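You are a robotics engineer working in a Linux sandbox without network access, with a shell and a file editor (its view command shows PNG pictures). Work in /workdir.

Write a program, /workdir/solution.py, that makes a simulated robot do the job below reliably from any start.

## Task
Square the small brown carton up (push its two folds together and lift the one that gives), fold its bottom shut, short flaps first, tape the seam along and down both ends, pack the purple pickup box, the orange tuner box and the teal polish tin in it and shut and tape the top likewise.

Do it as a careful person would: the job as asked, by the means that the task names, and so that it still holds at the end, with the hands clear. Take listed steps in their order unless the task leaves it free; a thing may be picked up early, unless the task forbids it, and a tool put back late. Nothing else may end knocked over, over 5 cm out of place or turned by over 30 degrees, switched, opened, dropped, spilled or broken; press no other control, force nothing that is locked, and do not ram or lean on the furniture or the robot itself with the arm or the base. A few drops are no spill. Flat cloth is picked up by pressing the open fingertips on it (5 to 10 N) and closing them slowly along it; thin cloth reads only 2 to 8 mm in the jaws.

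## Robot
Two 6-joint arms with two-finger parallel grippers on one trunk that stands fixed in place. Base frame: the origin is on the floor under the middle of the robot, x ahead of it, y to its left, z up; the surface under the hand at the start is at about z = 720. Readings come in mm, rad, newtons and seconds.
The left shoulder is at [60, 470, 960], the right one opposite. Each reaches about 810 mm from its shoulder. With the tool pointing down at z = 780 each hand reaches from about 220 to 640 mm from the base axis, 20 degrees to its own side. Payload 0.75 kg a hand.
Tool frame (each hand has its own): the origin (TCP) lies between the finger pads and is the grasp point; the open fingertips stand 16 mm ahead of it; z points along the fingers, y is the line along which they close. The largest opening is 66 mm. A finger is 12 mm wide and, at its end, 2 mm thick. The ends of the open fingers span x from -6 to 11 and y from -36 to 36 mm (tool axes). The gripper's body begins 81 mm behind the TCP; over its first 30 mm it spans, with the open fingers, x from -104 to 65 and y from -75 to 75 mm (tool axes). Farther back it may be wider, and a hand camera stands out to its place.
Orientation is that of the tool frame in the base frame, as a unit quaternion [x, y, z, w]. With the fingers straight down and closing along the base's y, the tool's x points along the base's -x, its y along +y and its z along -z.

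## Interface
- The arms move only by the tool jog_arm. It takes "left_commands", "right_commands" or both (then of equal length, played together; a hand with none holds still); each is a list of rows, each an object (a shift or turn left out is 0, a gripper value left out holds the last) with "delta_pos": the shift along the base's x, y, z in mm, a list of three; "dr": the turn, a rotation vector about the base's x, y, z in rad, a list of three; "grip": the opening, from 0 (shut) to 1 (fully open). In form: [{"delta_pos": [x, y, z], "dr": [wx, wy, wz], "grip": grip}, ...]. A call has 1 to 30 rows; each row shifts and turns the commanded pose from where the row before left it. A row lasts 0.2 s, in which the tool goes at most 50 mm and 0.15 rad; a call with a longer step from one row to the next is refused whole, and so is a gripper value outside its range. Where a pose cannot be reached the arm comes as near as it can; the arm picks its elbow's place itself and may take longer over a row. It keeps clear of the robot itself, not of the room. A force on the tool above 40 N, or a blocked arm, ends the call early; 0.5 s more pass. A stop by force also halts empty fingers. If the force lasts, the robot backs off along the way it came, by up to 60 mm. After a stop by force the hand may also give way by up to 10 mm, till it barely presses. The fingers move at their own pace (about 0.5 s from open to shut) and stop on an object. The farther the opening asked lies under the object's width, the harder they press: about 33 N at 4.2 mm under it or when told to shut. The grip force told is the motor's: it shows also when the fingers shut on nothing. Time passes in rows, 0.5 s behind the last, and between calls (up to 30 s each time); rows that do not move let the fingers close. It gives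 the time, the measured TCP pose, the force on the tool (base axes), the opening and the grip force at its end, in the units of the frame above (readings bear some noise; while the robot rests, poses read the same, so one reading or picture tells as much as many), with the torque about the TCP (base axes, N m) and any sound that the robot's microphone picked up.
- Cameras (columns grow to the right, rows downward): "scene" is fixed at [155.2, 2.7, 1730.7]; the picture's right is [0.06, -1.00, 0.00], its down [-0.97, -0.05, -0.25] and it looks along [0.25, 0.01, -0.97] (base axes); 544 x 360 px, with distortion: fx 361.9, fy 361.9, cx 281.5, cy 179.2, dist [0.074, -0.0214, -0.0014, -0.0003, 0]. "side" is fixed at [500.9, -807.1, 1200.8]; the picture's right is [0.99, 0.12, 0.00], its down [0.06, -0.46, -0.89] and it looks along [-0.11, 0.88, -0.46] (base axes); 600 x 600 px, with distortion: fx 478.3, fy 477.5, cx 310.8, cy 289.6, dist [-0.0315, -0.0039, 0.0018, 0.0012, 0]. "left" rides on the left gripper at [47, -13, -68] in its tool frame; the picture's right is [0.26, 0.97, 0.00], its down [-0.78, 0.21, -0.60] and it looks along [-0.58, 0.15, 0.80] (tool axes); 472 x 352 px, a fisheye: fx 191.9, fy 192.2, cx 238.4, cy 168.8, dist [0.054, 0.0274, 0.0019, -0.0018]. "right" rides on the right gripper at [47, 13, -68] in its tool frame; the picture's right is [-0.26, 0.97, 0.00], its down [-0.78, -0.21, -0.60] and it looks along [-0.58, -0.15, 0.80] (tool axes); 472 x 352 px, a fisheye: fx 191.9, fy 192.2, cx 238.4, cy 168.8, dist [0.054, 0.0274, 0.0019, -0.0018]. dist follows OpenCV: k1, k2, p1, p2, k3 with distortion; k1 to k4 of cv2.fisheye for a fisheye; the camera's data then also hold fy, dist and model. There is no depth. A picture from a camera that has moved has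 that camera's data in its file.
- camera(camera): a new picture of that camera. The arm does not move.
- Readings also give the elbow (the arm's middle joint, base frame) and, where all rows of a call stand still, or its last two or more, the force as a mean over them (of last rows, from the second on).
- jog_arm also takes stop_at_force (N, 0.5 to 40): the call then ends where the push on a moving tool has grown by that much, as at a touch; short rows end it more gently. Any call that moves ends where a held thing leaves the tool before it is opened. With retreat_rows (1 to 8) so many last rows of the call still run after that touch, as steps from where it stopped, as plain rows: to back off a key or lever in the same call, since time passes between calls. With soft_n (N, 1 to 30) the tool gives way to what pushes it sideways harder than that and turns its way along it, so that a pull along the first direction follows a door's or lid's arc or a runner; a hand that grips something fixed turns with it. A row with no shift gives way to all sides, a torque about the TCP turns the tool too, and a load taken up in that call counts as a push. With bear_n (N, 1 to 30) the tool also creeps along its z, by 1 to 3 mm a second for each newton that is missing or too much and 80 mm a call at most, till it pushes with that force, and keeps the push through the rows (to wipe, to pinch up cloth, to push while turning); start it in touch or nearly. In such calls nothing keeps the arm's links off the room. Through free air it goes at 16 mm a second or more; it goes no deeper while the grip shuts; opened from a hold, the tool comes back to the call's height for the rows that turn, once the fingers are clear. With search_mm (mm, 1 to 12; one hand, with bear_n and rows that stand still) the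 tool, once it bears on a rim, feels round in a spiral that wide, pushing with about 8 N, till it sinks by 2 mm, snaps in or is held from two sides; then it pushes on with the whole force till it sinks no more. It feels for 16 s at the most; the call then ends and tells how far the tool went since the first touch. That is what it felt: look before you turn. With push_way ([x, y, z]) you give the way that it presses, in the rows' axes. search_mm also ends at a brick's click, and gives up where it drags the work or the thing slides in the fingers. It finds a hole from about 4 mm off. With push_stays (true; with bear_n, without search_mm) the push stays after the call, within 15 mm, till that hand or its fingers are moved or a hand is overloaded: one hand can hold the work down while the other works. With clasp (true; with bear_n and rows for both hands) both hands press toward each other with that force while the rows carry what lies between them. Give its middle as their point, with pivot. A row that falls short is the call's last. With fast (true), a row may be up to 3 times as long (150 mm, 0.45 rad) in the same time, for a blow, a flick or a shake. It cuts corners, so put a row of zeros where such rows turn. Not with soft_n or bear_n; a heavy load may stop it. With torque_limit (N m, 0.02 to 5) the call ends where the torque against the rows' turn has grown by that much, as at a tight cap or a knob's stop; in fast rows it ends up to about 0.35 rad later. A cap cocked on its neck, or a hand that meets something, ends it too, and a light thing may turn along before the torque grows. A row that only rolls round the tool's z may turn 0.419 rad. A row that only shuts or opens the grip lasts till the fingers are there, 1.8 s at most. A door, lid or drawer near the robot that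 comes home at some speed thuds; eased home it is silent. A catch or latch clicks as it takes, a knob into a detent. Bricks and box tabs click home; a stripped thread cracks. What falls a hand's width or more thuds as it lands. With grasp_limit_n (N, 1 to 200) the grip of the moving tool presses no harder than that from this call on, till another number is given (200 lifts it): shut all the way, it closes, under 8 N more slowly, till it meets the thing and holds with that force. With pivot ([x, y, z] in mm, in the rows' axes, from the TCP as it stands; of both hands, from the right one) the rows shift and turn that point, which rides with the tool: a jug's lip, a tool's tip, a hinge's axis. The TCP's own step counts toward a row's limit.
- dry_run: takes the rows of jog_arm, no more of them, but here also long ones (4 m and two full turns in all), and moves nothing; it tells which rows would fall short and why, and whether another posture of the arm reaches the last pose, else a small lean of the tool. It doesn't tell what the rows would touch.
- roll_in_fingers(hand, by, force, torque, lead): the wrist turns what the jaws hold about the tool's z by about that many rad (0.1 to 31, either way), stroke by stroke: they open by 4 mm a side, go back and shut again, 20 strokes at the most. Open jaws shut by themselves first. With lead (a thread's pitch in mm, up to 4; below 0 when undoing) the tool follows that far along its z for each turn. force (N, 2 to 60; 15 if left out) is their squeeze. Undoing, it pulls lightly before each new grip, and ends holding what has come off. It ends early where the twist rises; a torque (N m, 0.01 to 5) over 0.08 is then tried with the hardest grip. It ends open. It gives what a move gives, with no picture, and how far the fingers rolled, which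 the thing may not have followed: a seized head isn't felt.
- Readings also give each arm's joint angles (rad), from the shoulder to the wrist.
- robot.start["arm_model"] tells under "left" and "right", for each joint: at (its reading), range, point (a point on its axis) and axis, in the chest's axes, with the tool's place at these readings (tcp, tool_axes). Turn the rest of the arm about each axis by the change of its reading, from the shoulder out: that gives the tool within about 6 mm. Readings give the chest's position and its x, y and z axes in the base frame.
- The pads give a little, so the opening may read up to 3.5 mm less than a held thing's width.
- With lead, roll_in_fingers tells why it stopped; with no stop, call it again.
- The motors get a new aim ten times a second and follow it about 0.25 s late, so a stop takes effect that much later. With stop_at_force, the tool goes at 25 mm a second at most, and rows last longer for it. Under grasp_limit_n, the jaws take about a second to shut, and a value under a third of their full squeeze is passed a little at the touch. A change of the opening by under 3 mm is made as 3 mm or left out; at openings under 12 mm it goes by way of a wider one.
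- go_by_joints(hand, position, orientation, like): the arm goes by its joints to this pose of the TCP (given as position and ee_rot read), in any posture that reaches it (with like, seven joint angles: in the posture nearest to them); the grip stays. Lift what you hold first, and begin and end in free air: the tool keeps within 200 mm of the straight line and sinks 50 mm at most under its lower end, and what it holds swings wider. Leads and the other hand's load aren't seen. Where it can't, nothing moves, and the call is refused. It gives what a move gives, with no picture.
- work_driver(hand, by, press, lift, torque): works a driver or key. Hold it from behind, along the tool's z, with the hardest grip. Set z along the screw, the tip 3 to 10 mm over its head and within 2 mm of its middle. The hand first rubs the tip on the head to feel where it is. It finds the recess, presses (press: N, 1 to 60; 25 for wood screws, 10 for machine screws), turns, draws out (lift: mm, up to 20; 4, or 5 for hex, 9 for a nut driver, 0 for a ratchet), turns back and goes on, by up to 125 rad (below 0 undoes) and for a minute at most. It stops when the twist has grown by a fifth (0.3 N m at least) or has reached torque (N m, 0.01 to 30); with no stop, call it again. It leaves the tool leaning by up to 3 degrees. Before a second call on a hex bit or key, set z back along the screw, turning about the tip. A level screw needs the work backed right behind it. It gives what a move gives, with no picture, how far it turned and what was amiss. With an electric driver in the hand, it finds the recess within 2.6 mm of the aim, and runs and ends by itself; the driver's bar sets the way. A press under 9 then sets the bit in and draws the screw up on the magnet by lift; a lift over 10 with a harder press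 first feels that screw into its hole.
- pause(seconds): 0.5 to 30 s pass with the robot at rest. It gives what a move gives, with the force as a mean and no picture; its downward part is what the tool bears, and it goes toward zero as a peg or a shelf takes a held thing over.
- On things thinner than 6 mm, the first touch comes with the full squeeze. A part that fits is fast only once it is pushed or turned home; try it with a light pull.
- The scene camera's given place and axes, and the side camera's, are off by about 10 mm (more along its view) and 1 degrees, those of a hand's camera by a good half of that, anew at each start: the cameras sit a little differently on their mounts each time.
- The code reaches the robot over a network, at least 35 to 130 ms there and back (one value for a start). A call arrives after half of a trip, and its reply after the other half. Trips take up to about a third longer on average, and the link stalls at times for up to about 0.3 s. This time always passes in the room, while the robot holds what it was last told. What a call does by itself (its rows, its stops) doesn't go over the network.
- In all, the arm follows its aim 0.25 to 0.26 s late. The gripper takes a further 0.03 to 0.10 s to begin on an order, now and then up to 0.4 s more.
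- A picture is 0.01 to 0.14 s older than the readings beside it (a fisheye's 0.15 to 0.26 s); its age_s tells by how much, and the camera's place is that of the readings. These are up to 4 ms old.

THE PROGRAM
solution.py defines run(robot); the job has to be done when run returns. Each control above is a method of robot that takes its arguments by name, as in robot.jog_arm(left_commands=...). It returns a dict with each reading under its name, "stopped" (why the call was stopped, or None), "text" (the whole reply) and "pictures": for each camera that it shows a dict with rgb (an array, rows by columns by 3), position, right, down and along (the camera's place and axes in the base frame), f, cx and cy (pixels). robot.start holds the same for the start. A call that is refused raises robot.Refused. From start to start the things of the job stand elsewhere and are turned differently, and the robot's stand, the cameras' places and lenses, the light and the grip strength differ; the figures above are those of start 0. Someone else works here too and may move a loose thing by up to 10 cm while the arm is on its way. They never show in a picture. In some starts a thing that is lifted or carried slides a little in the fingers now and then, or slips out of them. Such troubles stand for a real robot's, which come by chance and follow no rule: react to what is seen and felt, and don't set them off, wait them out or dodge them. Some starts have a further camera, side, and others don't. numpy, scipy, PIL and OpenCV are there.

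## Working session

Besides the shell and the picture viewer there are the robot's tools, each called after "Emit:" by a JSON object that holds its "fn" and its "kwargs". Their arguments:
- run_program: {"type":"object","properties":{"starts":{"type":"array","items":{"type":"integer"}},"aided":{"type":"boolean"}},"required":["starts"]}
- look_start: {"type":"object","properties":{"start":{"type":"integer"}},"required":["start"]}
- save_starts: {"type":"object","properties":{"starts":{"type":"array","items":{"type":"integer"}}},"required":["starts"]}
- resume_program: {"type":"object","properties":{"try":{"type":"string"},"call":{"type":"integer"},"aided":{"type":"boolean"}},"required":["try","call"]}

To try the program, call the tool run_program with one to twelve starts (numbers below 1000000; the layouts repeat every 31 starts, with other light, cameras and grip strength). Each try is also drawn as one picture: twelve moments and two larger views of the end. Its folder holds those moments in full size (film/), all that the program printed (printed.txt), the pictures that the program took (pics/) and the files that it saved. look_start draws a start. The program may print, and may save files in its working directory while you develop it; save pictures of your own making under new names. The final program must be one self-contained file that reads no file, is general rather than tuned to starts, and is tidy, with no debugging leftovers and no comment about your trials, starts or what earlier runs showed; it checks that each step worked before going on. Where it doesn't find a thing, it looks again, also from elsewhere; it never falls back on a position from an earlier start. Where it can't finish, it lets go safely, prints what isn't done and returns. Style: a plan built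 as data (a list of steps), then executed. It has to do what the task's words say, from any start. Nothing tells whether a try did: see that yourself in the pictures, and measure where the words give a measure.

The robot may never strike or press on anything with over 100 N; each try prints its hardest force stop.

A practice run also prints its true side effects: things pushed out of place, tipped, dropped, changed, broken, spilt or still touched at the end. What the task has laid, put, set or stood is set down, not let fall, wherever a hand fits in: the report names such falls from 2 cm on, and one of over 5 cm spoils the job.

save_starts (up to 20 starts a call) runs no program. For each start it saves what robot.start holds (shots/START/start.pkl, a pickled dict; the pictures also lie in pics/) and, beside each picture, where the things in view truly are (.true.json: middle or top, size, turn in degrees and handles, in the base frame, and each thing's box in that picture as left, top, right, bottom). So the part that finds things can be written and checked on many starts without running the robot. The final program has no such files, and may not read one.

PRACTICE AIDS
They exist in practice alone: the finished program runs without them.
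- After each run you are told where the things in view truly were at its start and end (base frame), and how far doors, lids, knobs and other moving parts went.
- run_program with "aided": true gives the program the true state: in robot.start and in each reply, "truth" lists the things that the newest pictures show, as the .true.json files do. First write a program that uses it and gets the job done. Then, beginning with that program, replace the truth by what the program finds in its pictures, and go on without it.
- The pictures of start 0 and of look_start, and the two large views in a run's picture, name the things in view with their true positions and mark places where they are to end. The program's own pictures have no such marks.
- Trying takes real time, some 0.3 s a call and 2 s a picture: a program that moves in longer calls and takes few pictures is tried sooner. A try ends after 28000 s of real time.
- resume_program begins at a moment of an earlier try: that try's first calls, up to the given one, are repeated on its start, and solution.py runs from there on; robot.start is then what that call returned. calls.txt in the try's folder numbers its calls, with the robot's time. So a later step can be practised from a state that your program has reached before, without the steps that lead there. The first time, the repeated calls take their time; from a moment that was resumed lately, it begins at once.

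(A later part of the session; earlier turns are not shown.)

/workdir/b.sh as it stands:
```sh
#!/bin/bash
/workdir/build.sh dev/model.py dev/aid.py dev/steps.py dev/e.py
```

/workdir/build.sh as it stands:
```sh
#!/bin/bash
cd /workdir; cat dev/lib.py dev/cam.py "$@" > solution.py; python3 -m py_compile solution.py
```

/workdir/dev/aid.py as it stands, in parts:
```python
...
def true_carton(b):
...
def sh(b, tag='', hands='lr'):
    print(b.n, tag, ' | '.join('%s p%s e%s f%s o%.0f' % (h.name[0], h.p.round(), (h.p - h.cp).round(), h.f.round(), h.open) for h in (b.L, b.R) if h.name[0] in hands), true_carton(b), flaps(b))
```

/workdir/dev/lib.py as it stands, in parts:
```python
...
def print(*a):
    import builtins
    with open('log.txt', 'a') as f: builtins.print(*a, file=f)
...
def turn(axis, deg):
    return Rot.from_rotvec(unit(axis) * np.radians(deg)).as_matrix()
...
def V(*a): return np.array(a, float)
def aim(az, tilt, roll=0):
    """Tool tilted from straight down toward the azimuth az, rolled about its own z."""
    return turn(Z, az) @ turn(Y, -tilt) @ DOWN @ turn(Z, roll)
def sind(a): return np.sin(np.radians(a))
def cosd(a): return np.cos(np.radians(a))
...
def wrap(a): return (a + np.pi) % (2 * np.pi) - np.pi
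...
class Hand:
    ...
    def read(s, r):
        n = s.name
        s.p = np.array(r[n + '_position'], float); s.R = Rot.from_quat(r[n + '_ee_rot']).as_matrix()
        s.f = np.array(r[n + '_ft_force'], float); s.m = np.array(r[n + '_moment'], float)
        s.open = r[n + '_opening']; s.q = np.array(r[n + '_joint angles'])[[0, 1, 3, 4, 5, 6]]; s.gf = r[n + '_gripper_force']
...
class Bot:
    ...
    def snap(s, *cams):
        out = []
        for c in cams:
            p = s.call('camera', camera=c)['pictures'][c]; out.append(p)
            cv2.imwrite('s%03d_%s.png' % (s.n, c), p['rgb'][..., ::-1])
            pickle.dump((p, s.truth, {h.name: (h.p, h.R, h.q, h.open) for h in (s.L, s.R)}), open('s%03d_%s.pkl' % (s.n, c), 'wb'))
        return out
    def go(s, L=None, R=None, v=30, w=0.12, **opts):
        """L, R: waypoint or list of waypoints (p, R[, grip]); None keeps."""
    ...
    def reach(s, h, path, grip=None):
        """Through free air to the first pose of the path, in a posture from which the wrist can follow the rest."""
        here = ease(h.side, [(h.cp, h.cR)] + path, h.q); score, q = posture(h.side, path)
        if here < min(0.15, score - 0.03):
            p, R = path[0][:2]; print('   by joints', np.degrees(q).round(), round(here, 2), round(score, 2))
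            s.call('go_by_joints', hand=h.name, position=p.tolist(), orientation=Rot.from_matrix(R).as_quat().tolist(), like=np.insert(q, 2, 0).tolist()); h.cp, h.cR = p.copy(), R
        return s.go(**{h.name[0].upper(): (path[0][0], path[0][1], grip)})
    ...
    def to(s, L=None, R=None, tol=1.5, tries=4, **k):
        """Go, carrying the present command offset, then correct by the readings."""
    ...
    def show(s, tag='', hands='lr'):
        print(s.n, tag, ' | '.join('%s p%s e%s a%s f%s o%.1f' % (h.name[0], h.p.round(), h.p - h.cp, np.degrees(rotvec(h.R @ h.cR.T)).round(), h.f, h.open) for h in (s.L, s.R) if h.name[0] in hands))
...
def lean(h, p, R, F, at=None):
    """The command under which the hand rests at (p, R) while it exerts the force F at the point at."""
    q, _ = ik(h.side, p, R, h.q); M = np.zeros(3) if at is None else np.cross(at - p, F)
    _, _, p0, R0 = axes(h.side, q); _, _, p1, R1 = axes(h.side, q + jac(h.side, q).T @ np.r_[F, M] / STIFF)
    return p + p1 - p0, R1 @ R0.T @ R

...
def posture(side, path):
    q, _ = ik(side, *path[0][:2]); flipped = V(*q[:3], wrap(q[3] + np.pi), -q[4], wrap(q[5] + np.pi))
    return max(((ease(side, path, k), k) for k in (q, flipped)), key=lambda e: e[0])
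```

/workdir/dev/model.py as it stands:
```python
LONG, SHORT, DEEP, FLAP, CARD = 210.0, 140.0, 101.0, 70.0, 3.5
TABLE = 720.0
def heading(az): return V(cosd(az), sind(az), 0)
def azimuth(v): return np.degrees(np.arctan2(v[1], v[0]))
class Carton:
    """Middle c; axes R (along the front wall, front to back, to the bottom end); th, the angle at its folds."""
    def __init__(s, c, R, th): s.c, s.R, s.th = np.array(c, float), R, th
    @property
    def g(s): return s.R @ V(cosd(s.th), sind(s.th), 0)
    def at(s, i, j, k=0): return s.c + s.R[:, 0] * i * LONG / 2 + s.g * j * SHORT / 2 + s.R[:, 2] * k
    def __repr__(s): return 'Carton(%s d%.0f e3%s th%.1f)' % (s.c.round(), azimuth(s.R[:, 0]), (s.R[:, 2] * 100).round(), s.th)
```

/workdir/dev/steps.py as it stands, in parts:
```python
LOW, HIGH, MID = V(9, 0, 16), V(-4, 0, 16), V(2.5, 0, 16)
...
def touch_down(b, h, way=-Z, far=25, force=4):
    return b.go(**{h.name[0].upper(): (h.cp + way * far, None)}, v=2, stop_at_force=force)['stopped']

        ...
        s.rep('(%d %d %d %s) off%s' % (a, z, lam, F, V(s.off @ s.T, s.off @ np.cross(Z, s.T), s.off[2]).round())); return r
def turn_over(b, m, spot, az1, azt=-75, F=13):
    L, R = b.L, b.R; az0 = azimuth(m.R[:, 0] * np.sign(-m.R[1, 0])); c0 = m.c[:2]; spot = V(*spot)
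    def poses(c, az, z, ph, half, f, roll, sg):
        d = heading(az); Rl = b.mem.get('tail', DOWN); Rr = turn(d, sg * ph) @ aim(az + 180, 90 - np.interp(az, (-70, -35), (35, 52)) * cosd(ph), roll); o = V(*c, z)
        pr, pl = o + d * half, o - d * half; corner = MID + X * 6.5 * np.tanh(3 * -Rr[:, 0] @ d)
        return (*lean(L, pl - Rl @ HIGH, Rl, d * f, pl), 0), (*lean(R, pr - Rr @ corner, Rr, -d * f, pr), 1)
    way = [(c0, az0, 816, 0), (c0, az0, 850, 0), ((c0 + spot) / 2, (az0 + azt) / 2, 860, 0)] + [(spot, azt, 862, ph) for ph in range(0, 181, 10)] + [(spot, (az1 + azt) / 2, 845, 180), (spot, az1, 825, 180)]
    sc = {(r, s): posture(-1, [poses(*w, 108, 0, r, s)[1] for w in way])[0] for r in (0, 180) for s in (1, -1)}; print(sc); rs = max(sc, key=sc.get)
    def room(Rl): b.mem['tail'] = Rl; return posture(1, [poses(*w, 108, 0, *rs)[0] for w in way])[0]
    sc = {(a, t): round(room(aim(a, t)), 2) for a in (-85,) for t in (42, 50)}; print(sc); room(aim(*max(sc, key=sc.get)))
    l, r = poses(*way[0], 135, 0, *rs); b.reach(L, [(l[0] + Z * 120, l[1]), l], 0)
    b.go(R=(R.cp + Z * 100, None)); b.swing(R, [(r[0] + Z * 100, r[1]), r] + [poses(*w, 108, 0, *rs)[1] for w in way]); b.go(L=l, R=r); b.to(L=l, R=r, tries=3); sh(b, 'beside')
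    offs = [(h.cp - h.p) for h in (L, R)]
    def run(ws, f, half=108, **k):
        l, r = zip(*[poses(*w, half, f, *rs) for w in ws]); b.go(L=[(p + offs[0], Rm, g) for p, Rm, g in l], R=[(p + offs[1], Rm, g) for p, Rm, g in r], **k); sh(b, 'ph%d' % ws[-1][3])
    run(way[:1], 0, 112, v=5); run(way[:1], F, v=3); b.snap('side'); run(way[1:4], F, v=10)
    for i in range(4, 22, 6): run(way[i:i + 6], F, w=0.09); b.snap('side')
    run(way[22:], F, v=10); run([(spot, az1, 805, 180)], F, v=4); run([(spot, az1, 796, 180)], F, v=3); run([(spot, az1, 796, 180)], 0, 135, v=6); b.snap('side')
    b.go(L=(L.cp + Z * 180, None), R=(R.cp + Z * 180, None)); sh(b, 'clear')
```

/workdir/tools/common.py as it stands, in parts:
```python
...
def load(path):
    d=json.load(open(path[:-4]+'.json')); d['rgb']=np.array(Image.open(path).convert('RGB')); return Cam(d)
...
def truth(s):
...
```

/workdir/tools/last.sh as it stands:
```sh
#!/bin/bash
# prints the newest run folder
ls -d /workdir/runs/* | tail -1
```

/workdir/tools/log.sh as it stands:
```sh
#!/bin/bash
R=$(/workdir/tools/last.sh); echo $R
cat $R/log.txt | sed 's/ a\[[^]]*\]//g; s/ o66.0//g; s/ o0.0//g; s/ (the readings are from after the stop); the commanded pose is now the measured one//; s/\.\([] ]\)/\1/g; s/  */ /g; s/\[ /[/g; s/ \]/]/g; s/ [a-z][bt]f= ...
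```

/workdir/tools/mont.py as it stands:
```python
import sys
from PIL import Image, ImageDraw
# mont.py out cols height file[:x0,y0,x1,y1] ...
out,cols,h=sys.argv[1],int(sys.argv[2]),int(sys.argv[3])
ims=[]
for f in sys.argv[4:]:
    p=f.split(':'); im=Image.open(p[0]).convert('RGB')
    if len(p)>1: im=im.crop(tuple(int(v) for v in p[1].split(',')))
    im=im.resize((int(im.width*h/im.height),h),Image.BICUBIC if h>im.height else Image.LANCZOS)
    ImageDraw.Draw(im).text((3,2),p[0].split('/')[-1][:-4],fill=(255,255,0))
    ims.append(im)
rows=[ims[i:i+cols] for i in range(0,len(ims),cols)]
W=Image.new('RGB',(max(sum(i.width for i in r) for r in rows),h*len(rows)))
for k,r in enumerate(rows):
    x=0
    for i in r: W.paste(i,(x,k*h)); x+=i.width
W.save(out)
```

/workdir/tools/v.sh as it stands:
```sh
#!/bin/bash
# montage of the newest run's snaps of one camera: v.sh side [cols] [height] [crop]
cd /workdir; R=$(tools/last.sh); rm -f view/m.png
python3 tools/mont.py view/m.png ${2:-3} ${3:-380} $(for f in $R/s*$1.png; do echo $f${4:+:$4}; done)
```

```bash
cd /workdir; python3 - <<'E'
s=open('/workdir/dev/steps.py').read()
s=s[:s.index('def turn_over')]+'''def turn_over(b, m, spot, az, az1, F=13, h=68):
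    L, R = b.L, b.R; spot = V(*spot); Rl = aim(-85, 48)
    def poses(c, az, z, ph, half, f, rise=0, pitch=10):
        d = heading(az) * cosd(rise) + Z * sind(rise); Rr = turn(d, -ph) @ aim(az + 180, 90 - rise - pitch * cosd(ph), 90); o = V(*c, z); pr, pl = o + d * half, o - d * half
        return (*lean(L, pl - Rl @ HIGH + Z * 8, Rl, d * f, pl), 0), (*lean(R, pr - Rr @ MID, Rr, -d * f, pr), 0)
    z0 = TABLE + 173 - h; c0 = m.c[:2]; way = [(c0, az, z0, 0), (c0, az, 880, 0)] + [(spot, az, 905, ph) for ph in range(0, 181, 10)] + [(spot, az1, 830, 180)]
    l, r = poses(*way[0], 135, 0); b.go(L=(L.cp + Z * 100, None), R=(R.cp + Z * 100, None)); b.reach(L, [(l[0] + Z * 120, l[1]), l], 0)
    b.reach(R, [(r[0] + Z * 100, r[1]), r] + [poses(*w, 108, 0)[1] for w in way], 0); b.go(L=l, R=r); b.to(L=l, R=r, tries=3); sh(b, 'beside')
    offs = [(k.cp - k.p) for k in (L, R)]
    def run(ws, f, half=108, rise=0, pitch=10, **k):
        l, r = zip(*[poses(*w, half, f, rise, pitch) for w in ws]); b.go(L=[(p + offs[0], Rm, g) for p, Rm, g in l], R=[(p + offs[1], Rm, g) for p, Rm, g in r], **k); sh(b, 'z%d ph%d' % ws[-1][2:])
    run(way[:1], 0, 114, v=5); run(way[:1], F, v=4); run(way[1:3], F, v=12); b.snap('side')
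    for i in range(3, 21, 6): run(way[i:i + 6], F, w=0.12); b.snap('side')
    run(way[21:], F, v=10); run([(spot, az1, TABLE + h + 8, 180)], F, rise=5, v=4); b.snap('side'); run([(spot, az1, TABLE + h, 180)], F, rise=2, pitch=28, v=4); b.snap('side')
    run([(spot, az1, TABLE + h, 180)], 0, 130, 2, 28, v=6)
    b.go(L=(L.cp + Z * 200, None), R=(R.cp + Z * 200, None)); sh(b, 'clear'); b.snap('side', 'scene')
'''
open('/workdir/dev/steps.py','w').write(s)
E
cat > dev/e.py <<'E'
RESUME=(47,260)
def main(b):
    turn_over(b, true_carton(b), (385, -130), -68, -64)
E
./b.sh
```

```text
(no output)
```

Emit:
{"fn": "resume_program", "kwargs": {"try": "047_start8", "call": 260, "aided": true}}

```text
start 8: the program ran to its end; ended at 598 s after 26 calls; force stops 0; side effects: none; picture: runs/052_start8/film.png
truly, at the start (base frame, mm): small brown carton middle [357.0, -88.0, 722.0], turned -96.0 degrees; purple pickup box middle [477.0, 131.0, 749.0], turned -122.0 degrees; small brown carton inside top [313.0, -84.0, 793.0], turned -96.0 degrees; orange tuner box middle [399.0, 186.0, 751.0], turned -129.0 degrees; teal polish tin middle [322.0, 241.0, 754.0], turned -125.0 degrees; order board middle [399.0, 186.0, 724.0], turned -125.0 degrees; small brown carton left wall middle [361.0, -53.0, 728.0], turned to 2.0 degrees (shut 90.0, open 0.0); small brown carton left bottom flap middle [279.0, -45.0, 728.0], turned to 0.0 degrees (shut 90.0, open 0.0); small brown carton front bottom flap middle [271.0, -79.0, 722.0], turned to 0.0 degrees (shut 90.0, open 0.0); small brown carton left top flap middle [443.0, -62.0, 728.0], turned to 0.0 degrees (shut 90.0, open 0.0); small brown carton front top flap middle [443.0, -98.0, 722.0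], turned to 0.0 degrees (shut 90.0, open 0.0); small brown carton back wall middle [342.0, -227.0, 731.0], turned to 178.0 degrees (shut 90.0, open 0.0); small brown carton back bottom flap middle [256.0, -218.0, 731.0], turned to 0.0 degrees (shut 90.0, open 0.0); small brown carton back top flap middle [428.0, -237.0, 731.0], turned to 0.0 degrees (shut 90.0, open 0.0); small brown carton right wall middle [338.0, -263.0, 724.0], turned to 2.0 degrees (shut 90.0, open 0.0); small brown carton right bottom flap middle [256.0, -254.0, 724.0], turned to -0.0 degrees (shut 90.0, open 0.0)
truly, at the end (base frame, mm): small brown carton middle [367.0, -138.0, 722.0], turned -65.0 degrees; purple pickup box middle [477.0, 131.0, 749.0], turned -122.0 degrees; small brown carton inside top [327.0, -157.0, 793.0], turned -65.0 degrees; orange tuner box middle [399.0, 186.0, 751.0], turned -129.0 degrees; teal polish tin middle [322.0, 241.0, 754.0], turned -125.0 degrees; small brown carton back wall middle [368.0, -139.0, 865.0], turned to 90.4 degrees (shut 90.0, open 0.0); small brown carton back top flap middle [446.0, -102.0, 865.0], turned to 0.7 degrees (shut 90.0, open 0.0); small brown carton left wall middle [322.0, -42.0, 794.0], turned to 89.6 degrees (shut 90.0, open 0.0); small brown carton left top flap middle [396.0, -6.0, 794.0], turned to -0.0 degrees (shut 90.0, open 0.0); small brown carton right wall middle [413.0, -235.0, 794.0], turned to 89.6 degrees (shut 90.0, open 0.0); small brown carton right top flap middle [488.0, -200.0, 793.0], turned to 0.0 degrees (shut 90.0, open 0.0); small brown carton back bottom flap middle [322.0, -160.0, 830.0], turned to 90.2 degrees (shut 90.0, open 0.0); small brown carton right bottom flap middle [356.0, -223.0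, 794.0], turned to 89.9 degrees (shut 90.0, open 0.0); small brown carton front bottom flap middle [322.0, -160.0, 757.0], turned to 90.2 degrees (shut 90.0, open 0.0); small brown carton front top flap middle [445.0, -101.0, 722.0], turned to 1.1 degrees (shut 90.0, open 0.0); order board middle [399.0, 186.0, 724.0], turned -125.0 degrees
truly, parts that move: small brown carton left wall turns from 90 (shut) to 0 (open) degrees: 2 at the start, 2 to 89.6 on the way, 89.6 at the end; small brown carton left bottom flap turns from 90 (shut) to 0 (open) degrees: 0 at the start, 0 to 90 on the way, 89.9 at the end; small brown carton front bottom flap turns from 90 (shut) to 0 (open) degrees: 0 at the start, 0 to 90.2 on the way, 90.2 at the end; small brown carton left top flap turns from 90 (shut) to 0 (open) degrees: 0 at the start, 0 to 0 on the way, -0 at the end; small brown carton front top flap turns from 90 (shut) to 0 (open) degrees: 0 at the start, 0 to 1.4 on the way, 1.1 at the end; small brown carton back wall turns from 90 (shut) to 0 (open) degrees: 178 at the start, 90.4 to 178 on the way, 90.4 at the end; small brown carton back bottom flap turns from 90 (shut) to 0 (open) degrees: 0 at the start, 0 to 90.3 on the way, 90.2 at the end; small brown carton back top flap turns from 90 (shut) to 0 (open) degrees: 0 at the start, 0 to 0.7 on the way, 0.7 at the end
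```

```bash
cd /workdir; tools/log.sh | sed 's/kb=90.*//'; tools/v.sh side 4 330 100,100,550,520
```

```text
/workdir/runs/052_start8

267 beside l p[338 6 836] e[-4 3 -11] f[-1 1 1] o0 | r p[450 -274 827] e[-2 3 9] f[-2 0 2] o0 Carton([392 -135 841] d-76 e3[0 -0 100] th89.6) 
268 z825 ph0 l p[351 -14 844] e[-2 4 -8] f[-1 3 1] o0 | r p[444 -258 822] e[-1 -0 3] f[2 0 -1] o0 Carton([392 -135 841] d-76 e3[0 -0 100] th89.6) 
269 z825 ph0 l p[353 -24 849] e[0 10 -15] f[-6 14 2] o0 | r p[439 -246 820] e[14 -23 2] f[5 -12 -0] o0 Carton([379 -145 847] d-68 e3[2 -5 100] th89.6) 
270 z905 ph0 l p[351 -20 916] e[5 7 -25] f[-1 6 -2] o0 | r p[436 -242 895] e[17 -23 -4] f[7 -8 -3] o0 Carton([376 -139 916] d-68 e3[-0 1 100] th89.6) 
272 z905 ph60 l p[350 -19 916] e[4 8 -25] f[-2 8 -2] o0 | r p[436 -241 903] e[18 -22 9] f[5 -11 1] o0 Carton([398 -128 934] d-66 e3[77 37 53] th89.6) 
274 z905 ph120 l p[349 -19 916] e[3 8 -25] f[-2 7 -1] o0 | r p[427 -242 893] e[15 -20 -0] f[7 -11 -4] o0 Carton([421 -120 910] d-68 e3[80 34 -50] th89.6) 
276 z905 ph180 l p[348 -19 917] e[3 8 -24] f[-1 6 -2] o0 | r p[429 -243 901] e[15 -22 2] f[2 -8 -1] o0 Carton([366 -144 871] d-68 e3[-92 -37 11] th89.6) 
278 z830 ph180 l p[345 -24 860] e[0 5 -8] f[-4 10 2] o0 | r p[438 -243 831] e[18 -27 7] f[2 -10 -0] o0 Carton([368 -145 809] d-64 e3[-89 -43 10] th89.6) 
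279 z796 ph180 l p[343 -25 817] e[-2 7 -11] f[-6 10 2] o0 | r p[441 -244 815] e[22 -28 16] f[3 -12 7] o0 Carton([370 -148 794] d-63 e3[-89 -45 -0] th89.6) 
281 z788 ph180 l p[343 -24 813] e[-2 6 -11] f[-6 11 2] o0 | r p[437 -244 790] e[18 -31 -2] f[8 -9 -2] o0 Carton([371 -146 798] d-64 e3[-90 -44 -0] th89.6) 
283 z788 ph180 l p[327 1 791] e[-4 3 -19] f[2 -3 -3] o0 | r p[445 -261 795] e[-3 2 4] f[-2 0 -0] o0 Carton([368 -138 793] d-65 e3[-90 -43 0] th89.6) 
284 clear l p[331 -1 987] e[-0 1 -23] f[-0 -0 -2] o0 | r p[449 -262 986] e[1 0 -5] f[1 1 -1] o0 Carton([368 -138 793] d-65 e3[-90 -43 0] th89.6) 
```

View /workdir/view/m.png

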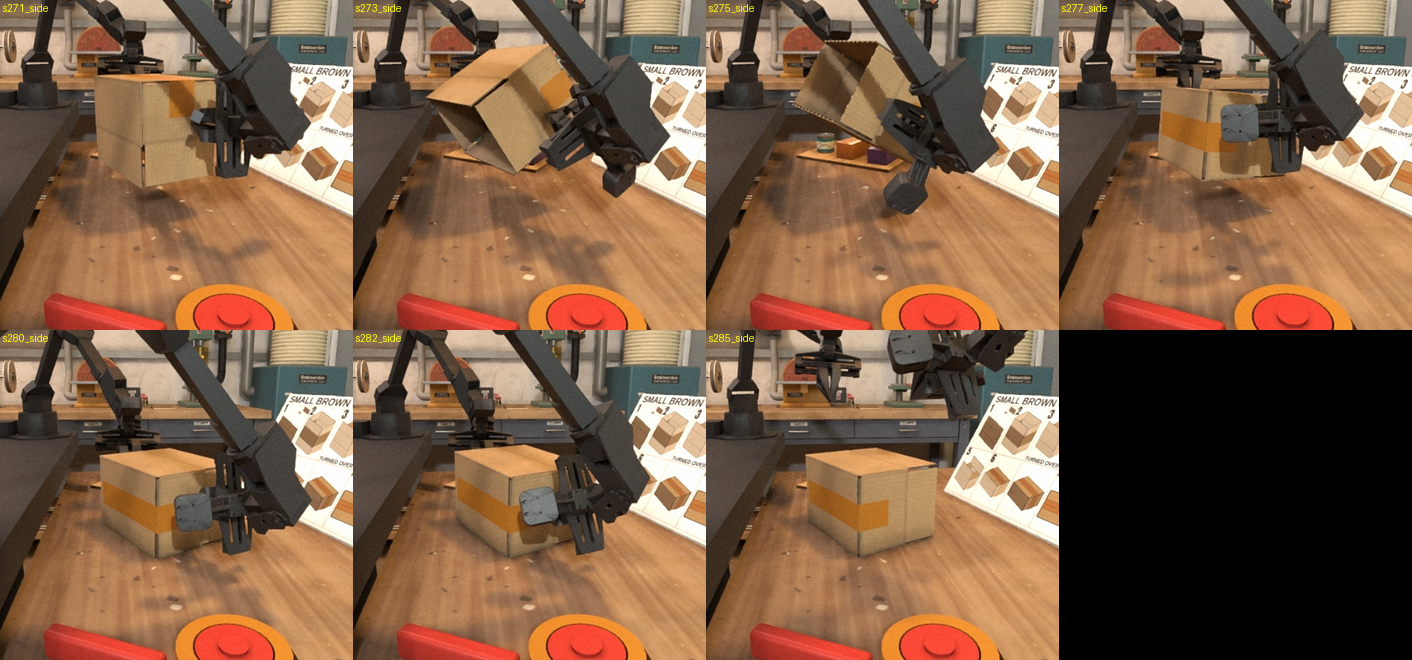

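```bash
cd /workdir; python3 - <<'E'
s=open('/workdir/dev/steps.py').read()
s=s.replace("F=13, h=68","F=13, h=58").replace("Rr, -d * f, pr), 0)\n    z0","Rr, -d * f, pr), 0.75)\n    z0").replace("for w in way], 0); b.go(L=l, R=r)","for w in way], 0.75); b.go(L=l, R=r)")
s=s.replace("pr - Rr @ MID, Rr","pr - Rr @ MID + d * 25 * abs(d @ Rr[:, 1]), Rr").replace("90 - rise - pitch * cosd(ph), 90)","90 - rise * np.sign(cosd(ph)) - pitch * cosd(ph) ** 5, 90)")
s=s.replace("Rr = turn(d, -ph) @ aim(az + 180, 90 - rise * np.sign(cosd(ph)) - pitch * cosd(ph) ** 5, 90)","Rr = turn(d, -ph) @ aim(az + 180, 90 - rise - pitch * cosd(ph) ** 5, 90)")
s=s.replace("TABLE + h + 8, 180)], F, rise=5","TABLE + h + 12, 180)], F, rise=7").replace("TABLE + h, 180)], F, rise=2, pitch=28, v=4); b.snap('side')","TABLE + h + 8, 180)], F, rise=5, pitch=28, v=4); b.snap('side')").replace("run([(spot, az1, TABLE + h, 180)], 0, 130, 2, 28, v=6)","run([(spot, az1, TABLE + h, 180)], F, rise=0, pitch=33, v=4); run([(spot, az1, TABLE + h, 180)], 0, 130, 0, 33, v=6)")
open('/workdir/dev/steps.py','w').write(s)
E
./b.sh
```

```text
(no output)
```

Emit:
{"fn": "resume_program", "kwargs": {"try": "047_start8", "call": 260, "aided": true}}

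```text
start 8: the program ran to its end; ended at 600 s after 27 calls; force stops 0; side effects: none; picture: runs/053_start8/film.png
truly, at the start (base frame, mm): small brown carton middle [357.0, -88.0, 722.0], turned -96.0 degrees; purple pickup box middle [477.0, 131.0, 749.0], turned -122.0 degrees; small brown carton inside top [313.0, -84.0, 793.0], turned -96.0 degrees; orange tuner box middle [399.0, 186.0, 751.0], turned -129.0 degrees; teal polish tin middle [322.0, 241.0, 754.0], turned -125.0 degrees; order board middle [399.0, 186.0, 724.0], turned -125.0 degrees; small brown carton left wall middle [361.0, -53.0, 728.0], turned to 2.0 degrees (shut 90.0, open 0.0); small brown carton left bottom flap middle [279.0, -45.0, 728.0], turned to 0.0 degrees (shut 90.0, open 0.0); small brown carton front bottom flap middle [271.0, -79.0, 722.0], turned to 0.0 degrees (shut 90.0, open 0.0); small brown carton left top flap middle [443.0, -62.0, 728.0], turned to 0.0 degrees (shut 90.0, open 0.0); small brown carton front top flap middle [443.0, -98.0, 722.0], turned to 0.0 degrees (shut 90.0, open 0.0); small brown carton back wall middle [342.0, -227.0, 731.0], turned to 178.0 degrees (shut 90.0, open 0.0); small brown carton back bottom flap middle [256.0, -218.0, 731.0], turned to 0.0 degrees (shut 90.0, open 0.0); small brown carton back top flap middle [428.0, -237.0, 731.0], turned to 0.0 degrees (shut 90.0, open 0.0); small brown carton right wall middle [338.0, -263.0, 724.0], turned to 2.0 degrees (shut 90.0, open 0.0); small brown carton right bottom flap middle [256.0, -254.0, 724.0], turned to -0.0 degrees (shut 90.0, open 0.0)
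truly, at the end (base frame, mm): small brown carton middle [474.0, -85.0, 772.0], turned -64.0 degrees; purple pickup box middle [477.0, 131.0, 749.0], turned -122.0 degrees; small brown carton inside top [410.0, -117.0, 728.0], turned -64.0 degrees; orange tuner box middle [399.0, 186.0, 751.0], turned -129.0 degrees; teal polish tin middle [322.0, 241.0, 754.0], turned -125.0 degrees; small brown carton left top flap middle [363.0, -21.0, 855.0], turned to -0.0 degrees (shut 90.0, open 0.0); small brown carton right top flap middle [457.0, -213.0, 855.0], turned to 0.0 degrees (shut 90.0, open 0.0); small brown carton back top flap middle [346.0, -149.0, 859.0], turned to 0.4 degrees (shut 90.0, open 0.0); small brown carton front top flap middle [474.0, -85.0, 859.0], turned to 1.2 degrees (shut 90.0, open 0.0); small brown carton left wall middle [363.0, -21.0, 772.0], turned to 89.6 degrees (shut 90.0, open 0.0); small brown carton right wall middle [457.0, -213.0, 772.0], turned to 89.6 degrees (shut 90.0, open 0.0); small brown carton back wall middle [346.0, -149.0, 772.0], turned to 90.4 degrees (shut 90.0, open 0.0); small brown carton left bottom flap middle [379.0, -53.0, 726.0], turned to 89.9 degrees (shut 90.0, open 0.0); small brown carton right bottom flap middle [441.0, -181.0, 726.0], turned to 89.9 degrees (shut 90.0, open 0.0); small brown carton back bottom flap middle [378.0, -133.0, 722.0], turned to 90.2 degrees (shut 90.0, open 0.0); small brown carton front bottom flap middle [442.0, -101.0, 722.0], turned to 90.2 degrees (shut 90.0, open 0.0)
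truly, parts that move: small brown carton left wall turns from 90 (shut) to 0 (open) degrees: 2 at the start, 2 to 89.6 on the way, 89.6 at the end; small brown carton left bottom flap turns from 90 (shut) to 0 (open) degrees: 0 at the start, 0 to 90 on the way, 89.9 at the end; small brown carton front bottom flap turns from 90 (shut) to 0 (open) degrees: 0 at the start, 0 to 90.2 on the way, 90.2 at the end; small brown carton left top flap turns from 90 (shut) to 0 (open) degrees: 0 at the start, 0 to 0 on the way, -0 at the end; small brown carton front top flap turns from 90 (shut) to 0 (open) degrees: 0 at the start, 0 to 1.4 on the way, 1.2 at the end; small brown carton back wall turns from 90 (shut) to 0 (open) degrees: 178 at the start, 90.4 to 178 on the way, 90.4 at the end; small brown carton back bottom flap turns from 90 (shut) to 0 (open) degrees: 0 at the start, 0 to 90.3 on the way, 90.2 at the end; small brown carton back top flap turns from 90 (shut) to 0 (open) degrees: 0 at the start, 0 to 0.4 on the way, 0.4 at the end
```

```bash
cd /workdir; tools/log.sh | sed 's/kb=90.*//'; tools/v.sh side 4 330 100,100,550,520
```

```text
/workdir/runs/053_start8

267 beside l p[338 6 846] e[-4 2 -11] f[-1 0 -1] o0 | r p[451 -278 837] e[-1 4 8] f[-3 0 3] o50 Carton([392 -135 841] d-76 e3[0 -0 100] th89.6) 
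268 z835 ph0 l p[351 -14 854] e[-1 4 -8] f[-2 2 1] o0 | r p[447 -262 833] e[1 1 4] f[2 0 -0] o50 Carton([392 -135 841] d-76 e3[0 -0 100] th89.6) 
269 z835 ph0 l p[352 -23 856] e[-1 11 -17] f[-6 13 2] o0 | r p[441 -249 832] e[15 -20 3] f[6 -10 -1] o50 Carton([381 -142 842] d-69 e3[-0 0 100] th89.6) 
270 z905 ph0 l p[348 -20 914] e[3 6 -27] f[0 4 -4] o0 | r p[437 -244 897] e[18 -20 -3] f[8 -8 -3] o50 Carton([376 -142 895] d-67 e3[-5 11 99] th89.6) 
272 z905 ph60 l p[350 -18 915] e[5 8 -27] f[-1 8 -0] o0 | r p[432 -242 899] e[17 -20 6] f[4 -12 -1] o50 Carton([399 -130 931] d-72 e3[81 25 53] th89.6) 
274 z905 ph120 l p[350 -18 915] e[5 9 -26] f[-1 8 -2] o0 | r p[430 -242 893] e[17 -20 -1] f[7 -12 -4] o50 Carton([420 -121 912] d-72 e3[83 26 -49] th89.6) 
276 z905 ph180 l p[347 -19 916] e[2 7 -26] f[-1 6 -2] o0 | r p[429 -245 899] e[15 -19 -1] f[3 -8 -2] o50 Carton([415 -127 873] d-67 e3[1 -15 -99] th89.6) 
278 z830 ph180 l p[343 -24 858] e[-1 5 -10] f[-4 8 2] o0 | r p[440 -246 832] e[20 -25 8] f[2 -10 2] o50 Carton([417 -126 812] d-63 e3[2 -10 -100] th89.6) 
279 z790 ph180 l p[343 -31 824] e[-2 1 5] f[-12 22 20] o0 | r p[447 -254 806] e[27 -34 8] f[8 -15 0] o49 Carton([420 -132 782] d-61 e3[5 -9 -99] th89.6) 
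281 z786 ph180 l p[344 -33 825] e[-1 -1 6] f[-8 14 17] o0 | r p[451 -262 798] e[28 -39 1] f[12 -13 -1] o49 Carton([421 -134 780] d-61 e3[4 -7 -100] th89.6) 
283 z778 ph180 l p[345 -34 825] e[1 -4 7] f[-4 8 14] o0 | r p[452 -263 789] e[28 -38 9] f[6 -16 3] o49 Carton([421 -133 776] d-61 e3[2 -3 -100] th89.6) 
284 z778 ph180 l p[326 0 786] e[-5 1 -19] f[2 -3 -4] o0 | r p[453 -273 785] e[-0 3 7] f[-2 1 1] o50 Carton([410 -117 772] d-64 e3[0 0 -100] th89.6) 
285 clear l p[329 -2 980] e[-2 -1 -25] f[-1 -0 -2] o0 | r p[456 -273 972] e[3 3 -6] f[0 0 -2] o50 Carton([410 -117 772] d-64 e3[0 0 -100] th89.6) 
```

View /workdir/view/m.png

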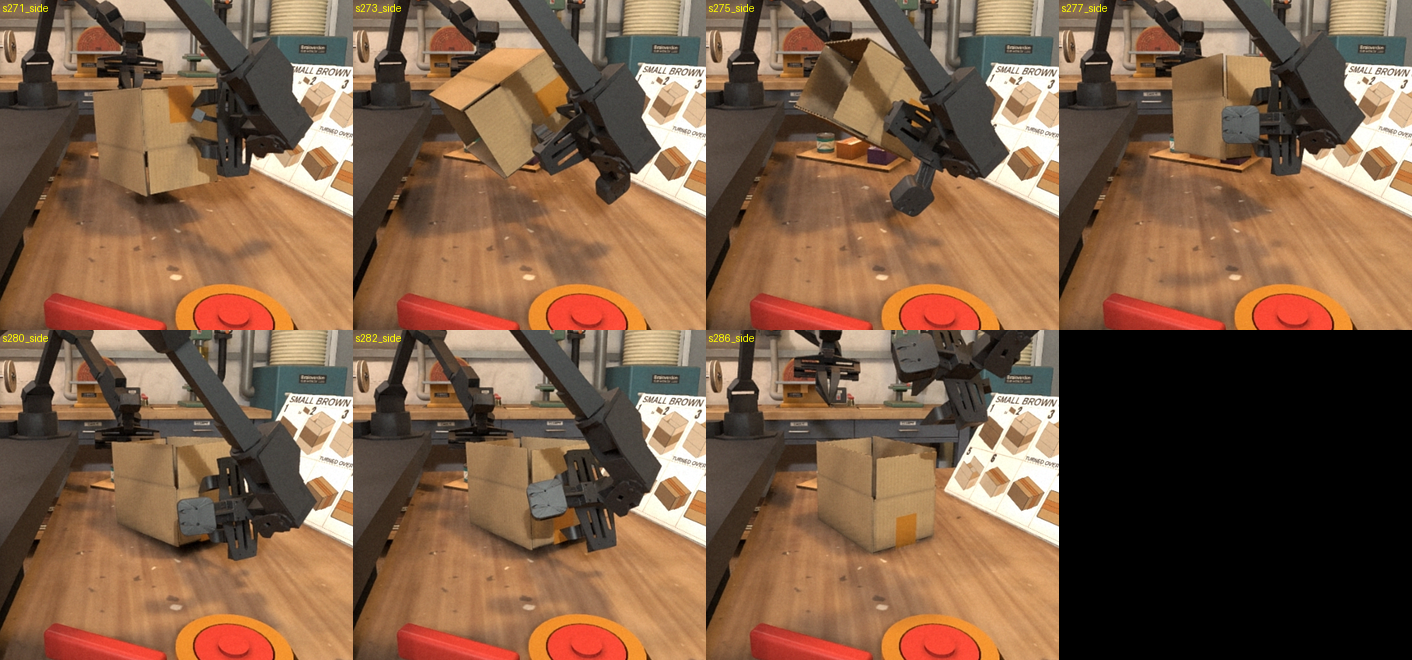

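```bash
cd /workdir
cat tools/layouts.py | head -40; python3 - <<'E'
import json
for s in range(31):
    T={t['name']:t for t in json.load(open(__import__('glob').glob('/workdir/shots/%d/pics/*scene.true.json'%s)[0]))} if 0 else None
import glob
f=glob.glob('/workdir/shots/8/pics/*scene*.true.json')[0]; d=json.load(open(f)); print(type(d), str(d)[:600])
E
```

```text
exec(open('/workdir/tools/common.py').read())
S=0.17; W,H=200,150
im=np.full((H*5,W*7,3),255,np.uint8)
for s in range(31):
    T=truth(s); ox,oy=(s%7)*W,(s//7)*H
    def px(p): return (int(ox+W/2-10-p[1]*S),int(oy+H+15-p[0]*S))
    def rect(c,yaw,l,w,col):
        d=turn(Z,yaw)@X; a=np.cross(Z,d); c=V(*c)
        cv2.polylines(im,[np.array([px(c+d*l/2*i+a*w/2*j) for i,j in ((1,1),(1,-1),(-1,-1),(-1,1))])],True,col)
    t=T['carton']; d=turn(Z,t['yaw'])@X; rect(V(*t['centre'])+70*d,t['yaw'],350,241,(150,90,20))
    for k,col in (('order board',(0,0,0)),('purple pickup box',(150,0,200)),('orange tuner box',(255,120,0)),('teal polish tin',(0,160,160)),('red tape gun',(255,0,0))):
        if k in T: t=T[k]; rect(t['centre'],t['yaw'],*t['size'][:2],col)
    cv2.line(im,px((175,500)),px((175,-600)),(120,120,120)); cv2.drawMarker(im,px((400,0)),(0,0,255),0,6); cv2.drawMarker(im,px((400,-100)),(0,0,255),0,6)
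    cv2.putText(im,str(s),(ox+4,oy+14),0,0.5,(0,0,0))
save('/workdir/view/layouts.png',im)
<class 'dict'> {'time_s': 0.0, 'things': [{'name': 'small brown carton', 'centre': [357.0, -88.0, 722.0], 'size': [210.0, 101.0, 4.0], 'yaw': -96.0, 'tilt': 0, 'foot_top_z': [720.0, 723.0]}, {'name': 'purple pickup box', 'centre': [477.0, 131.0, 749.0], 'size': [100.0, 55.0, 40.0], 'yaw': -122.0, 'tilt': 0, 'foot_top_z': [729.0, 769.0], 'box': [207, 155, 249, 190]}, {'name': 'small brown carton inside', 'top': [313.0, -84.0, 793.0], 'size': [198.0, 128.0], 'yaw': -96.0}, {'name': 'orange tuner box', 'centre': [399.0, 186.0, 751.0], 'size': [95.0, 50.0, 45.0], 'yaw': -129.0, 'tilt': 0, 'foot_top_z': [729.0, 7
```

View /workdir/view/layouts.png

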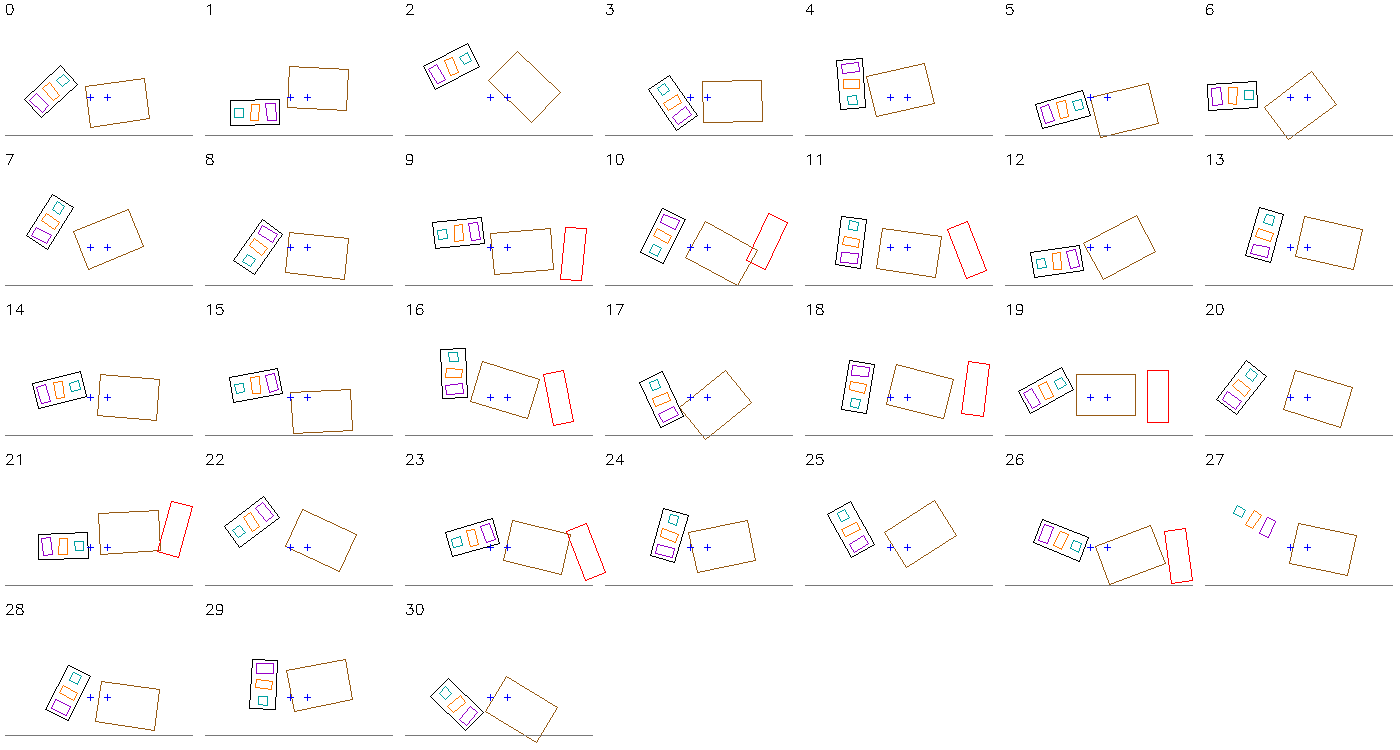

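```bash
cd /workdir; cat >> dev/steps.py <<'E'
def item(b, name):
    t = b.truth[name]; return V(*t['centre']), t['yaw'], t['size']
def irep(b, name):
    t = b.truth[name]; print('   ', name, t['centre'], 'yaw', t['yaw'], 'tilt', t['tilt'], t['foot_top_z'], 'n', t['n'])
def relay(b, name, spot, az1, F=12):
    h = b.L; c, yaw, size = item(b, name); p = c + Z * (size[2] / 2 - 8); end = V(*spot, TABLE + size[2] - 8); best = []
    for a in ((yaw, yaw + 180) if size[0] > 60 else (yaw, yaw + 180)):
        for tilt in (0, 10, 20, -10, -20):
            for a1 in (az1, az1 + 180):
                R0, R1 = aim(a, tilt), aim(a1, tilt); path = [(p + Z * 110, R0), (p, R0), (p + Z * 110, R0), (end + Z * 120, R1), (end, R1)]
                best.append((min(0.3, posture(1, path)[0]) - abs(tilt) * 0.002 - abs(wrap(np.radians(a1 - a))) * 0.02, path))
    s, path = max(best, key=lambda e: e[0]); print('relay', round(s, 2))
    b.reach(h, path, 1); b.to(L=(p + Z * 45, path[0][1]), tries=3); b.go(L=(h.cp - Z * 30, None), v=8); b.to(L=path[1], v=6, tries=2); b.go(L=(None, None, 0), grasp_limit_n=F); b.show('held', 'l')
    b.go(L=path[2:4]); b.to(L=(end + Z * 12, path[4][1]), tries=3); touch_down(b, h, force=3); b.show('down', 'l'); b.go(L=(None, None, 1)); b.go(L=(h.cp + Z * 120, None)); irep(b, name)
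    b.go(L=(V(300, 260, 950), None))
def pack(b, name, along, lam, F=12, tilt=20):
    h = b.R; c, yaw, size = item(b, name); m = true_carton(b); box = size[0] > 60; rad = azimuth(c - V(60, -470, 0))
    az = (yaw - rad + 90) % 180 - 90 + rad if box else rad; R0 = aim(az, tilt); p = c + heading(az) * (26 if box else -5) + Z * (size[2] / 2 + 1)
    e1 = heading(azimuth(m.R[:, 0] * np.sign(-m.R[1, 0]))); e2 = np.cross(Z, e1); R1 = turn(e2, -lam * np.sign(along)) @ aim(azimuth(e2), tilt); end = m.c * V(1, 1, 0) + e1 * along + e2 * 28 + Z * 778
    way = [(p + Z * 120, R0), (p, R0), (p * V(1, 1, 0) + Z * 980, R0), (end * V(1, 1, 0) + Z * 980, R1), (end, R1)]
    b.go(R=(h.cp * V(1, 1, 0) + Z * 1000, None)); b.reach(h, [(p + Z * 240, R0)] + way, 1); b.to(R=(p + Z * 40, R0), tries=3); b.go(R=(h.cp - Z * 28, None), v=8); b.to(R=(p, R0), v=6, tries=2); b.go(R=(None, None, 0), grasp_limit_n=F); b.show('held', 'r'); b.snap('right')
    b.go(R=way[2:4]); irep(b, name); b.to(R=(end + Z * 165, R1), tries=3); b.go(R=(h.cp - Z * 125, None), v=12); b.to(R=(end + Z * 35, R1), tries=2, v=5); sh(b, 'in', 'r'); touch_down(b, h, far=45, force=3); sh(b, 'down', 'r'); irep(b, name); b.snap('side', 'scene')
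    b.go(R=(None, None, 1)); b.go(R=(h.cp + Z * 30 - e1 * 10 * np.sign(along), None), v=6); b.go(R=(h.cp + Z * 180, None)); sh(b, 'out', 'r'); irep(b, name)
E
cat > dev/e.py <<'E'
RESUME=(53,285)
def main(b):
    b.go(L=(V(330, 200, 1000), aim(-40, 10))); b.go(R=(V(400, -300, 1040), None)); b.snap('scene')
    for name, along, lam in (('purple pickup box', 47, 20), ('orange tuner box', -47, 20), ('teal polish tin', 0, 0)):
        relay(b, name, (275, 55), 65); b.snap('scene'); pack(b, name, along, lam); b.go(R=(V(400, -300, 1040), None)); b.snap('scene')
E
./b.sh
```

```text
(no output)
```

Emit:
{"fn": "resume_program", "kwargs": {"try": "053_start8", "call": 285, "aided": true}}

```text
start 8: the program ran to its end; ended at 713 s after 80 calls; force stops 1, the hardest at 41 N; side effects: order carton left top is still touched; order tuners is still touched; picture: runs/054_start8/film.png
truly, at the start (base frame, mm): small brown carton middle [357.0, -88.0, 722.0], turned -96.0 degrees; purple pickup box middle [477.0, 131.0, 749.0], turned -122.0 degrees; small brown carton inside top [313.0, -84.0, 793.0], turned -96.0 degrees; orange tuner box middle [399.0, 186.0, 751.0], turned -129.0 degrees; teal polish tin middle [322.0, 241.0, 754.0], turned -125.0 degrees; order board middle [399.0, 186.0, 724.0], turned -125.0 degrees; small brown carton left wall middle [361.0, -53.0, 728.0], turned to 2.0 degrees (shut 90.0, open 0.0); small brown carton left bottom flap middle [279.0, -45.0, 728.0], turned to 0.0 degrees (shut 90.0, open 0.0); small brown carton front bottom flap middle [271.0, -79.0, 722.0], turned to 0.0 degrees (shut 90.0, open 0.0); small brown carton left top flap middle [443.0, -62.0, 728.0], turned to 0.0 degrees (shut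 90.0, open 0.0); small brown carton front top flap middle [443.0, -98.0, 722.0], turned to 0.0 degrees (shut 90.0, open 0.0); small brown carton back wall middle [342.0, -227.0, 731.0], turned to 178.0 degrees (shut 90.0, open 0.0); small brown carton back bottom flap middle [256.0, -218.0, 731.0], turned to 0.0 degrees (shut 90.0, open 0.0); small brown carton back top flap middle [428.0, -237.0, 731.0], turned to 0.0 degrees (shut 90.0, open 0.0); small brown carton right wall middle [338.0, -263.0, 724.0], turned to 2.0 degrees (shut 90.0, open 0.0); small brown carton right bottom flap middle [256.0, -254.0, 724.0], turned to -0.0 degrees (shut 90.0, open 0.0)
truly, at the end (base frame, mm): small brown carton middle [628.0, -293.0, 829.0], turned -64.0 degrees; purple pickup box middle [488.0, -157.0, 740.0], turned -149.0 degrees; small brown carton inside top [578.0, -353.0, 796.0], turned -64.0 degrees; orange tuner box middle [540.0, -209.0, 836.0], turned 151.0 degrees; teal polish tin middle [322.0, 241.0, 754.0], turned -125.0 degrees; small brown carton front top flap middle [601.0, -241.0, 892.0], turned to 1.2 degrees (shut 90.0, open 0.0); small brown carton left top flap middle [523.0, -243.0, 821.0], turned to 71.9 degrees (shut 90.0, open 0.0); small brown carton back top flap middle [473.0, -305.0, 892.0], turned to 0.4 degrees (shut 90.0, open 0.0); small brown carton left wall middle [529.0, -256.0, 756.0], turned to 89.6 degrees (shut 90.0, open 0.0); small brown carton back wall middle [500.0, -358.0, 829.0], turned to 90.4 degrees (shut 90.0, open 0.0); small brown carton right top flap middle [573.0, -344.0, 961.0], turned to 1.9 degrees (shut 90.0, open 0.0); small brown carton left bottom flap middle [555.0, -308.0, 746.0], turned to 89.9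 degrees (shut 90.0, open 0.0); small brown carton front bottom flap middle [612.0, -340.0, 792.0], turned to 90.2 degrees (shut 90.0, open 0.0); small brown carton back bottom flap middle [547.0, -373.0, 792.0], turned to 90.2 degrees (shut 90.0, open 0.0); small brown carton right wall middle [598.0, -396.0, 902.0], turned to 89.6 degrees (shut 90.0, open 0.0); small brown carton right bottom flap middle [601.0, -401.0, 843.0], turned to 89.9 degrees (shut 90.0, open 0.0)
truly, parts that move: small brown carton left wall turns from 90 (shut) to 0 (open) degrees: 2 at the start, 2 to 89.6 on the way, 89.6 at the end; small brown carton left bottom flap turns from 90 (shut) to 0 (open) degrees: 0 at the start, 0 to 90 on the way, 89.9 at the end; small brown carton front bottom flap turns from 90 (shut) to 0 (open) degrees: 0 at the start, 0 to 90.2 on the way, 90.2 at the end; small brown carton left top flap turns from 90 (shut) to 0 (open) degrees: 0 at the start, 0 to 71.9 on the way, 71.9 at the end; small brown carton front top flap turns from 90 (shut) to 0 (open) degrees: 0 at the start, 0 to 1.3 on the way, 1.2 at the end; small brown carton back wall turns from 90 (shut) to 0 (open) degrees: 178 at the start, 90.4 to 178 on the way, 90.4 at the end; small brown carton back bottom flap turns from 90 (shut) to 0 (open) degrees: 0 at the start, 0 to 90.3 on the way, 90.2 at the end; small brown carton back top flap turns from 90 (shut) to 0 (open) degrees: 0 at the start, 0 to 0.4 on the way, 0.4 at the end
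```

```bash
cd /workdir; tools/log.sh | sed 's/kb=90.*//'; R=$(tools/last.sh); python3 tools/mont.py view/m.png 4 330 $(for f in $R/s*side.png; do echo $f:100,100,550,520; done) $(ls $R/s*scene.png | tail -1):150,80,450,330 $R/s*right.png
```

```text
/workdir/runs/054_start8

relay 0.27
296 held l p[475 131 757] e[-3.4 -0.9 -8] f[0.1 0.3 1.9] o54.9
301 down l p[276 55 748] e[0 0 0] f[-1.4 0.6 -0.4] o54.6
 purple pickup box [277.0, 57.0, 740.0] yaw -115.0 tilt 0 [720.0, 760.0] n 303
 by joints [68 37 48 -1 75 3] -4.09 0.25
315 held r p[288 78 757] e[-0.4 -5.3 -9.1] f[-1.3 -0.3 -0.6] o56.1
 purple pickup box [453.0, -156.0, 916.0] yaw -127.0 tilt 65 [857.0, 975.0] n 317
323 in r p[458 -149 813] e[6 0 6] f[2 0 13] o55 Carton([524 -288 772] d-58 e3[0 0 -100] th89.6) 
324 down r p[458 -149 810] e[0 0 0] f[0 0 0] o55 Carton([524 -288 772] d-58 e3[0 0 -100] th89.6) 
 purple pickup box [457.0, -156.0, 779.0] yaw -130.0 tilt 66 [720.0, 838.0] n 324
329 out r p[457 -137 1009] e[3 3 -10] f[1 1 -2] o66 Carton([527 -292 772] d-59 e3[-0 0 -100] th89.6) 
 purple pickup box [488.0, -157.0, 740.0] yaw -149.0 tilt 0 [720.0, 760.0] n 329
relay 0.3
339 held l p[398 183 765] e[-1.7 -6.3 0.2] f[0 0.2 2.8] o49.8
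344 down l p[275 57 756] e[0 0 0] f[-0.8 1.9 -1.5] o49.5
 orange tuner box [278.0, 62.0, 742.0] yaw -115.0 tilt 0 [720.0, 765.0] n 346
357 held r p[292 88 766] e[4.3 0.3 -0.9] f[0.4 -0.7 -0.8] o51.0
 orange tuner box [530.0, -216.0, 938.0] yaw 163.0 tilt 68 [880.0, 996.0] n 359
 ! 363 stopped in row 11 (right hand): the force on the tool passed its limit at 41 N ['the right wrist leant on something, up to 13 N']
 ^^^^^^^^^^^^^^^^^^^^^^^^^^^^^^^^
RuntimeError: stopped in row 11 (right hand): the force on the tool passed its limit at 41 N
```

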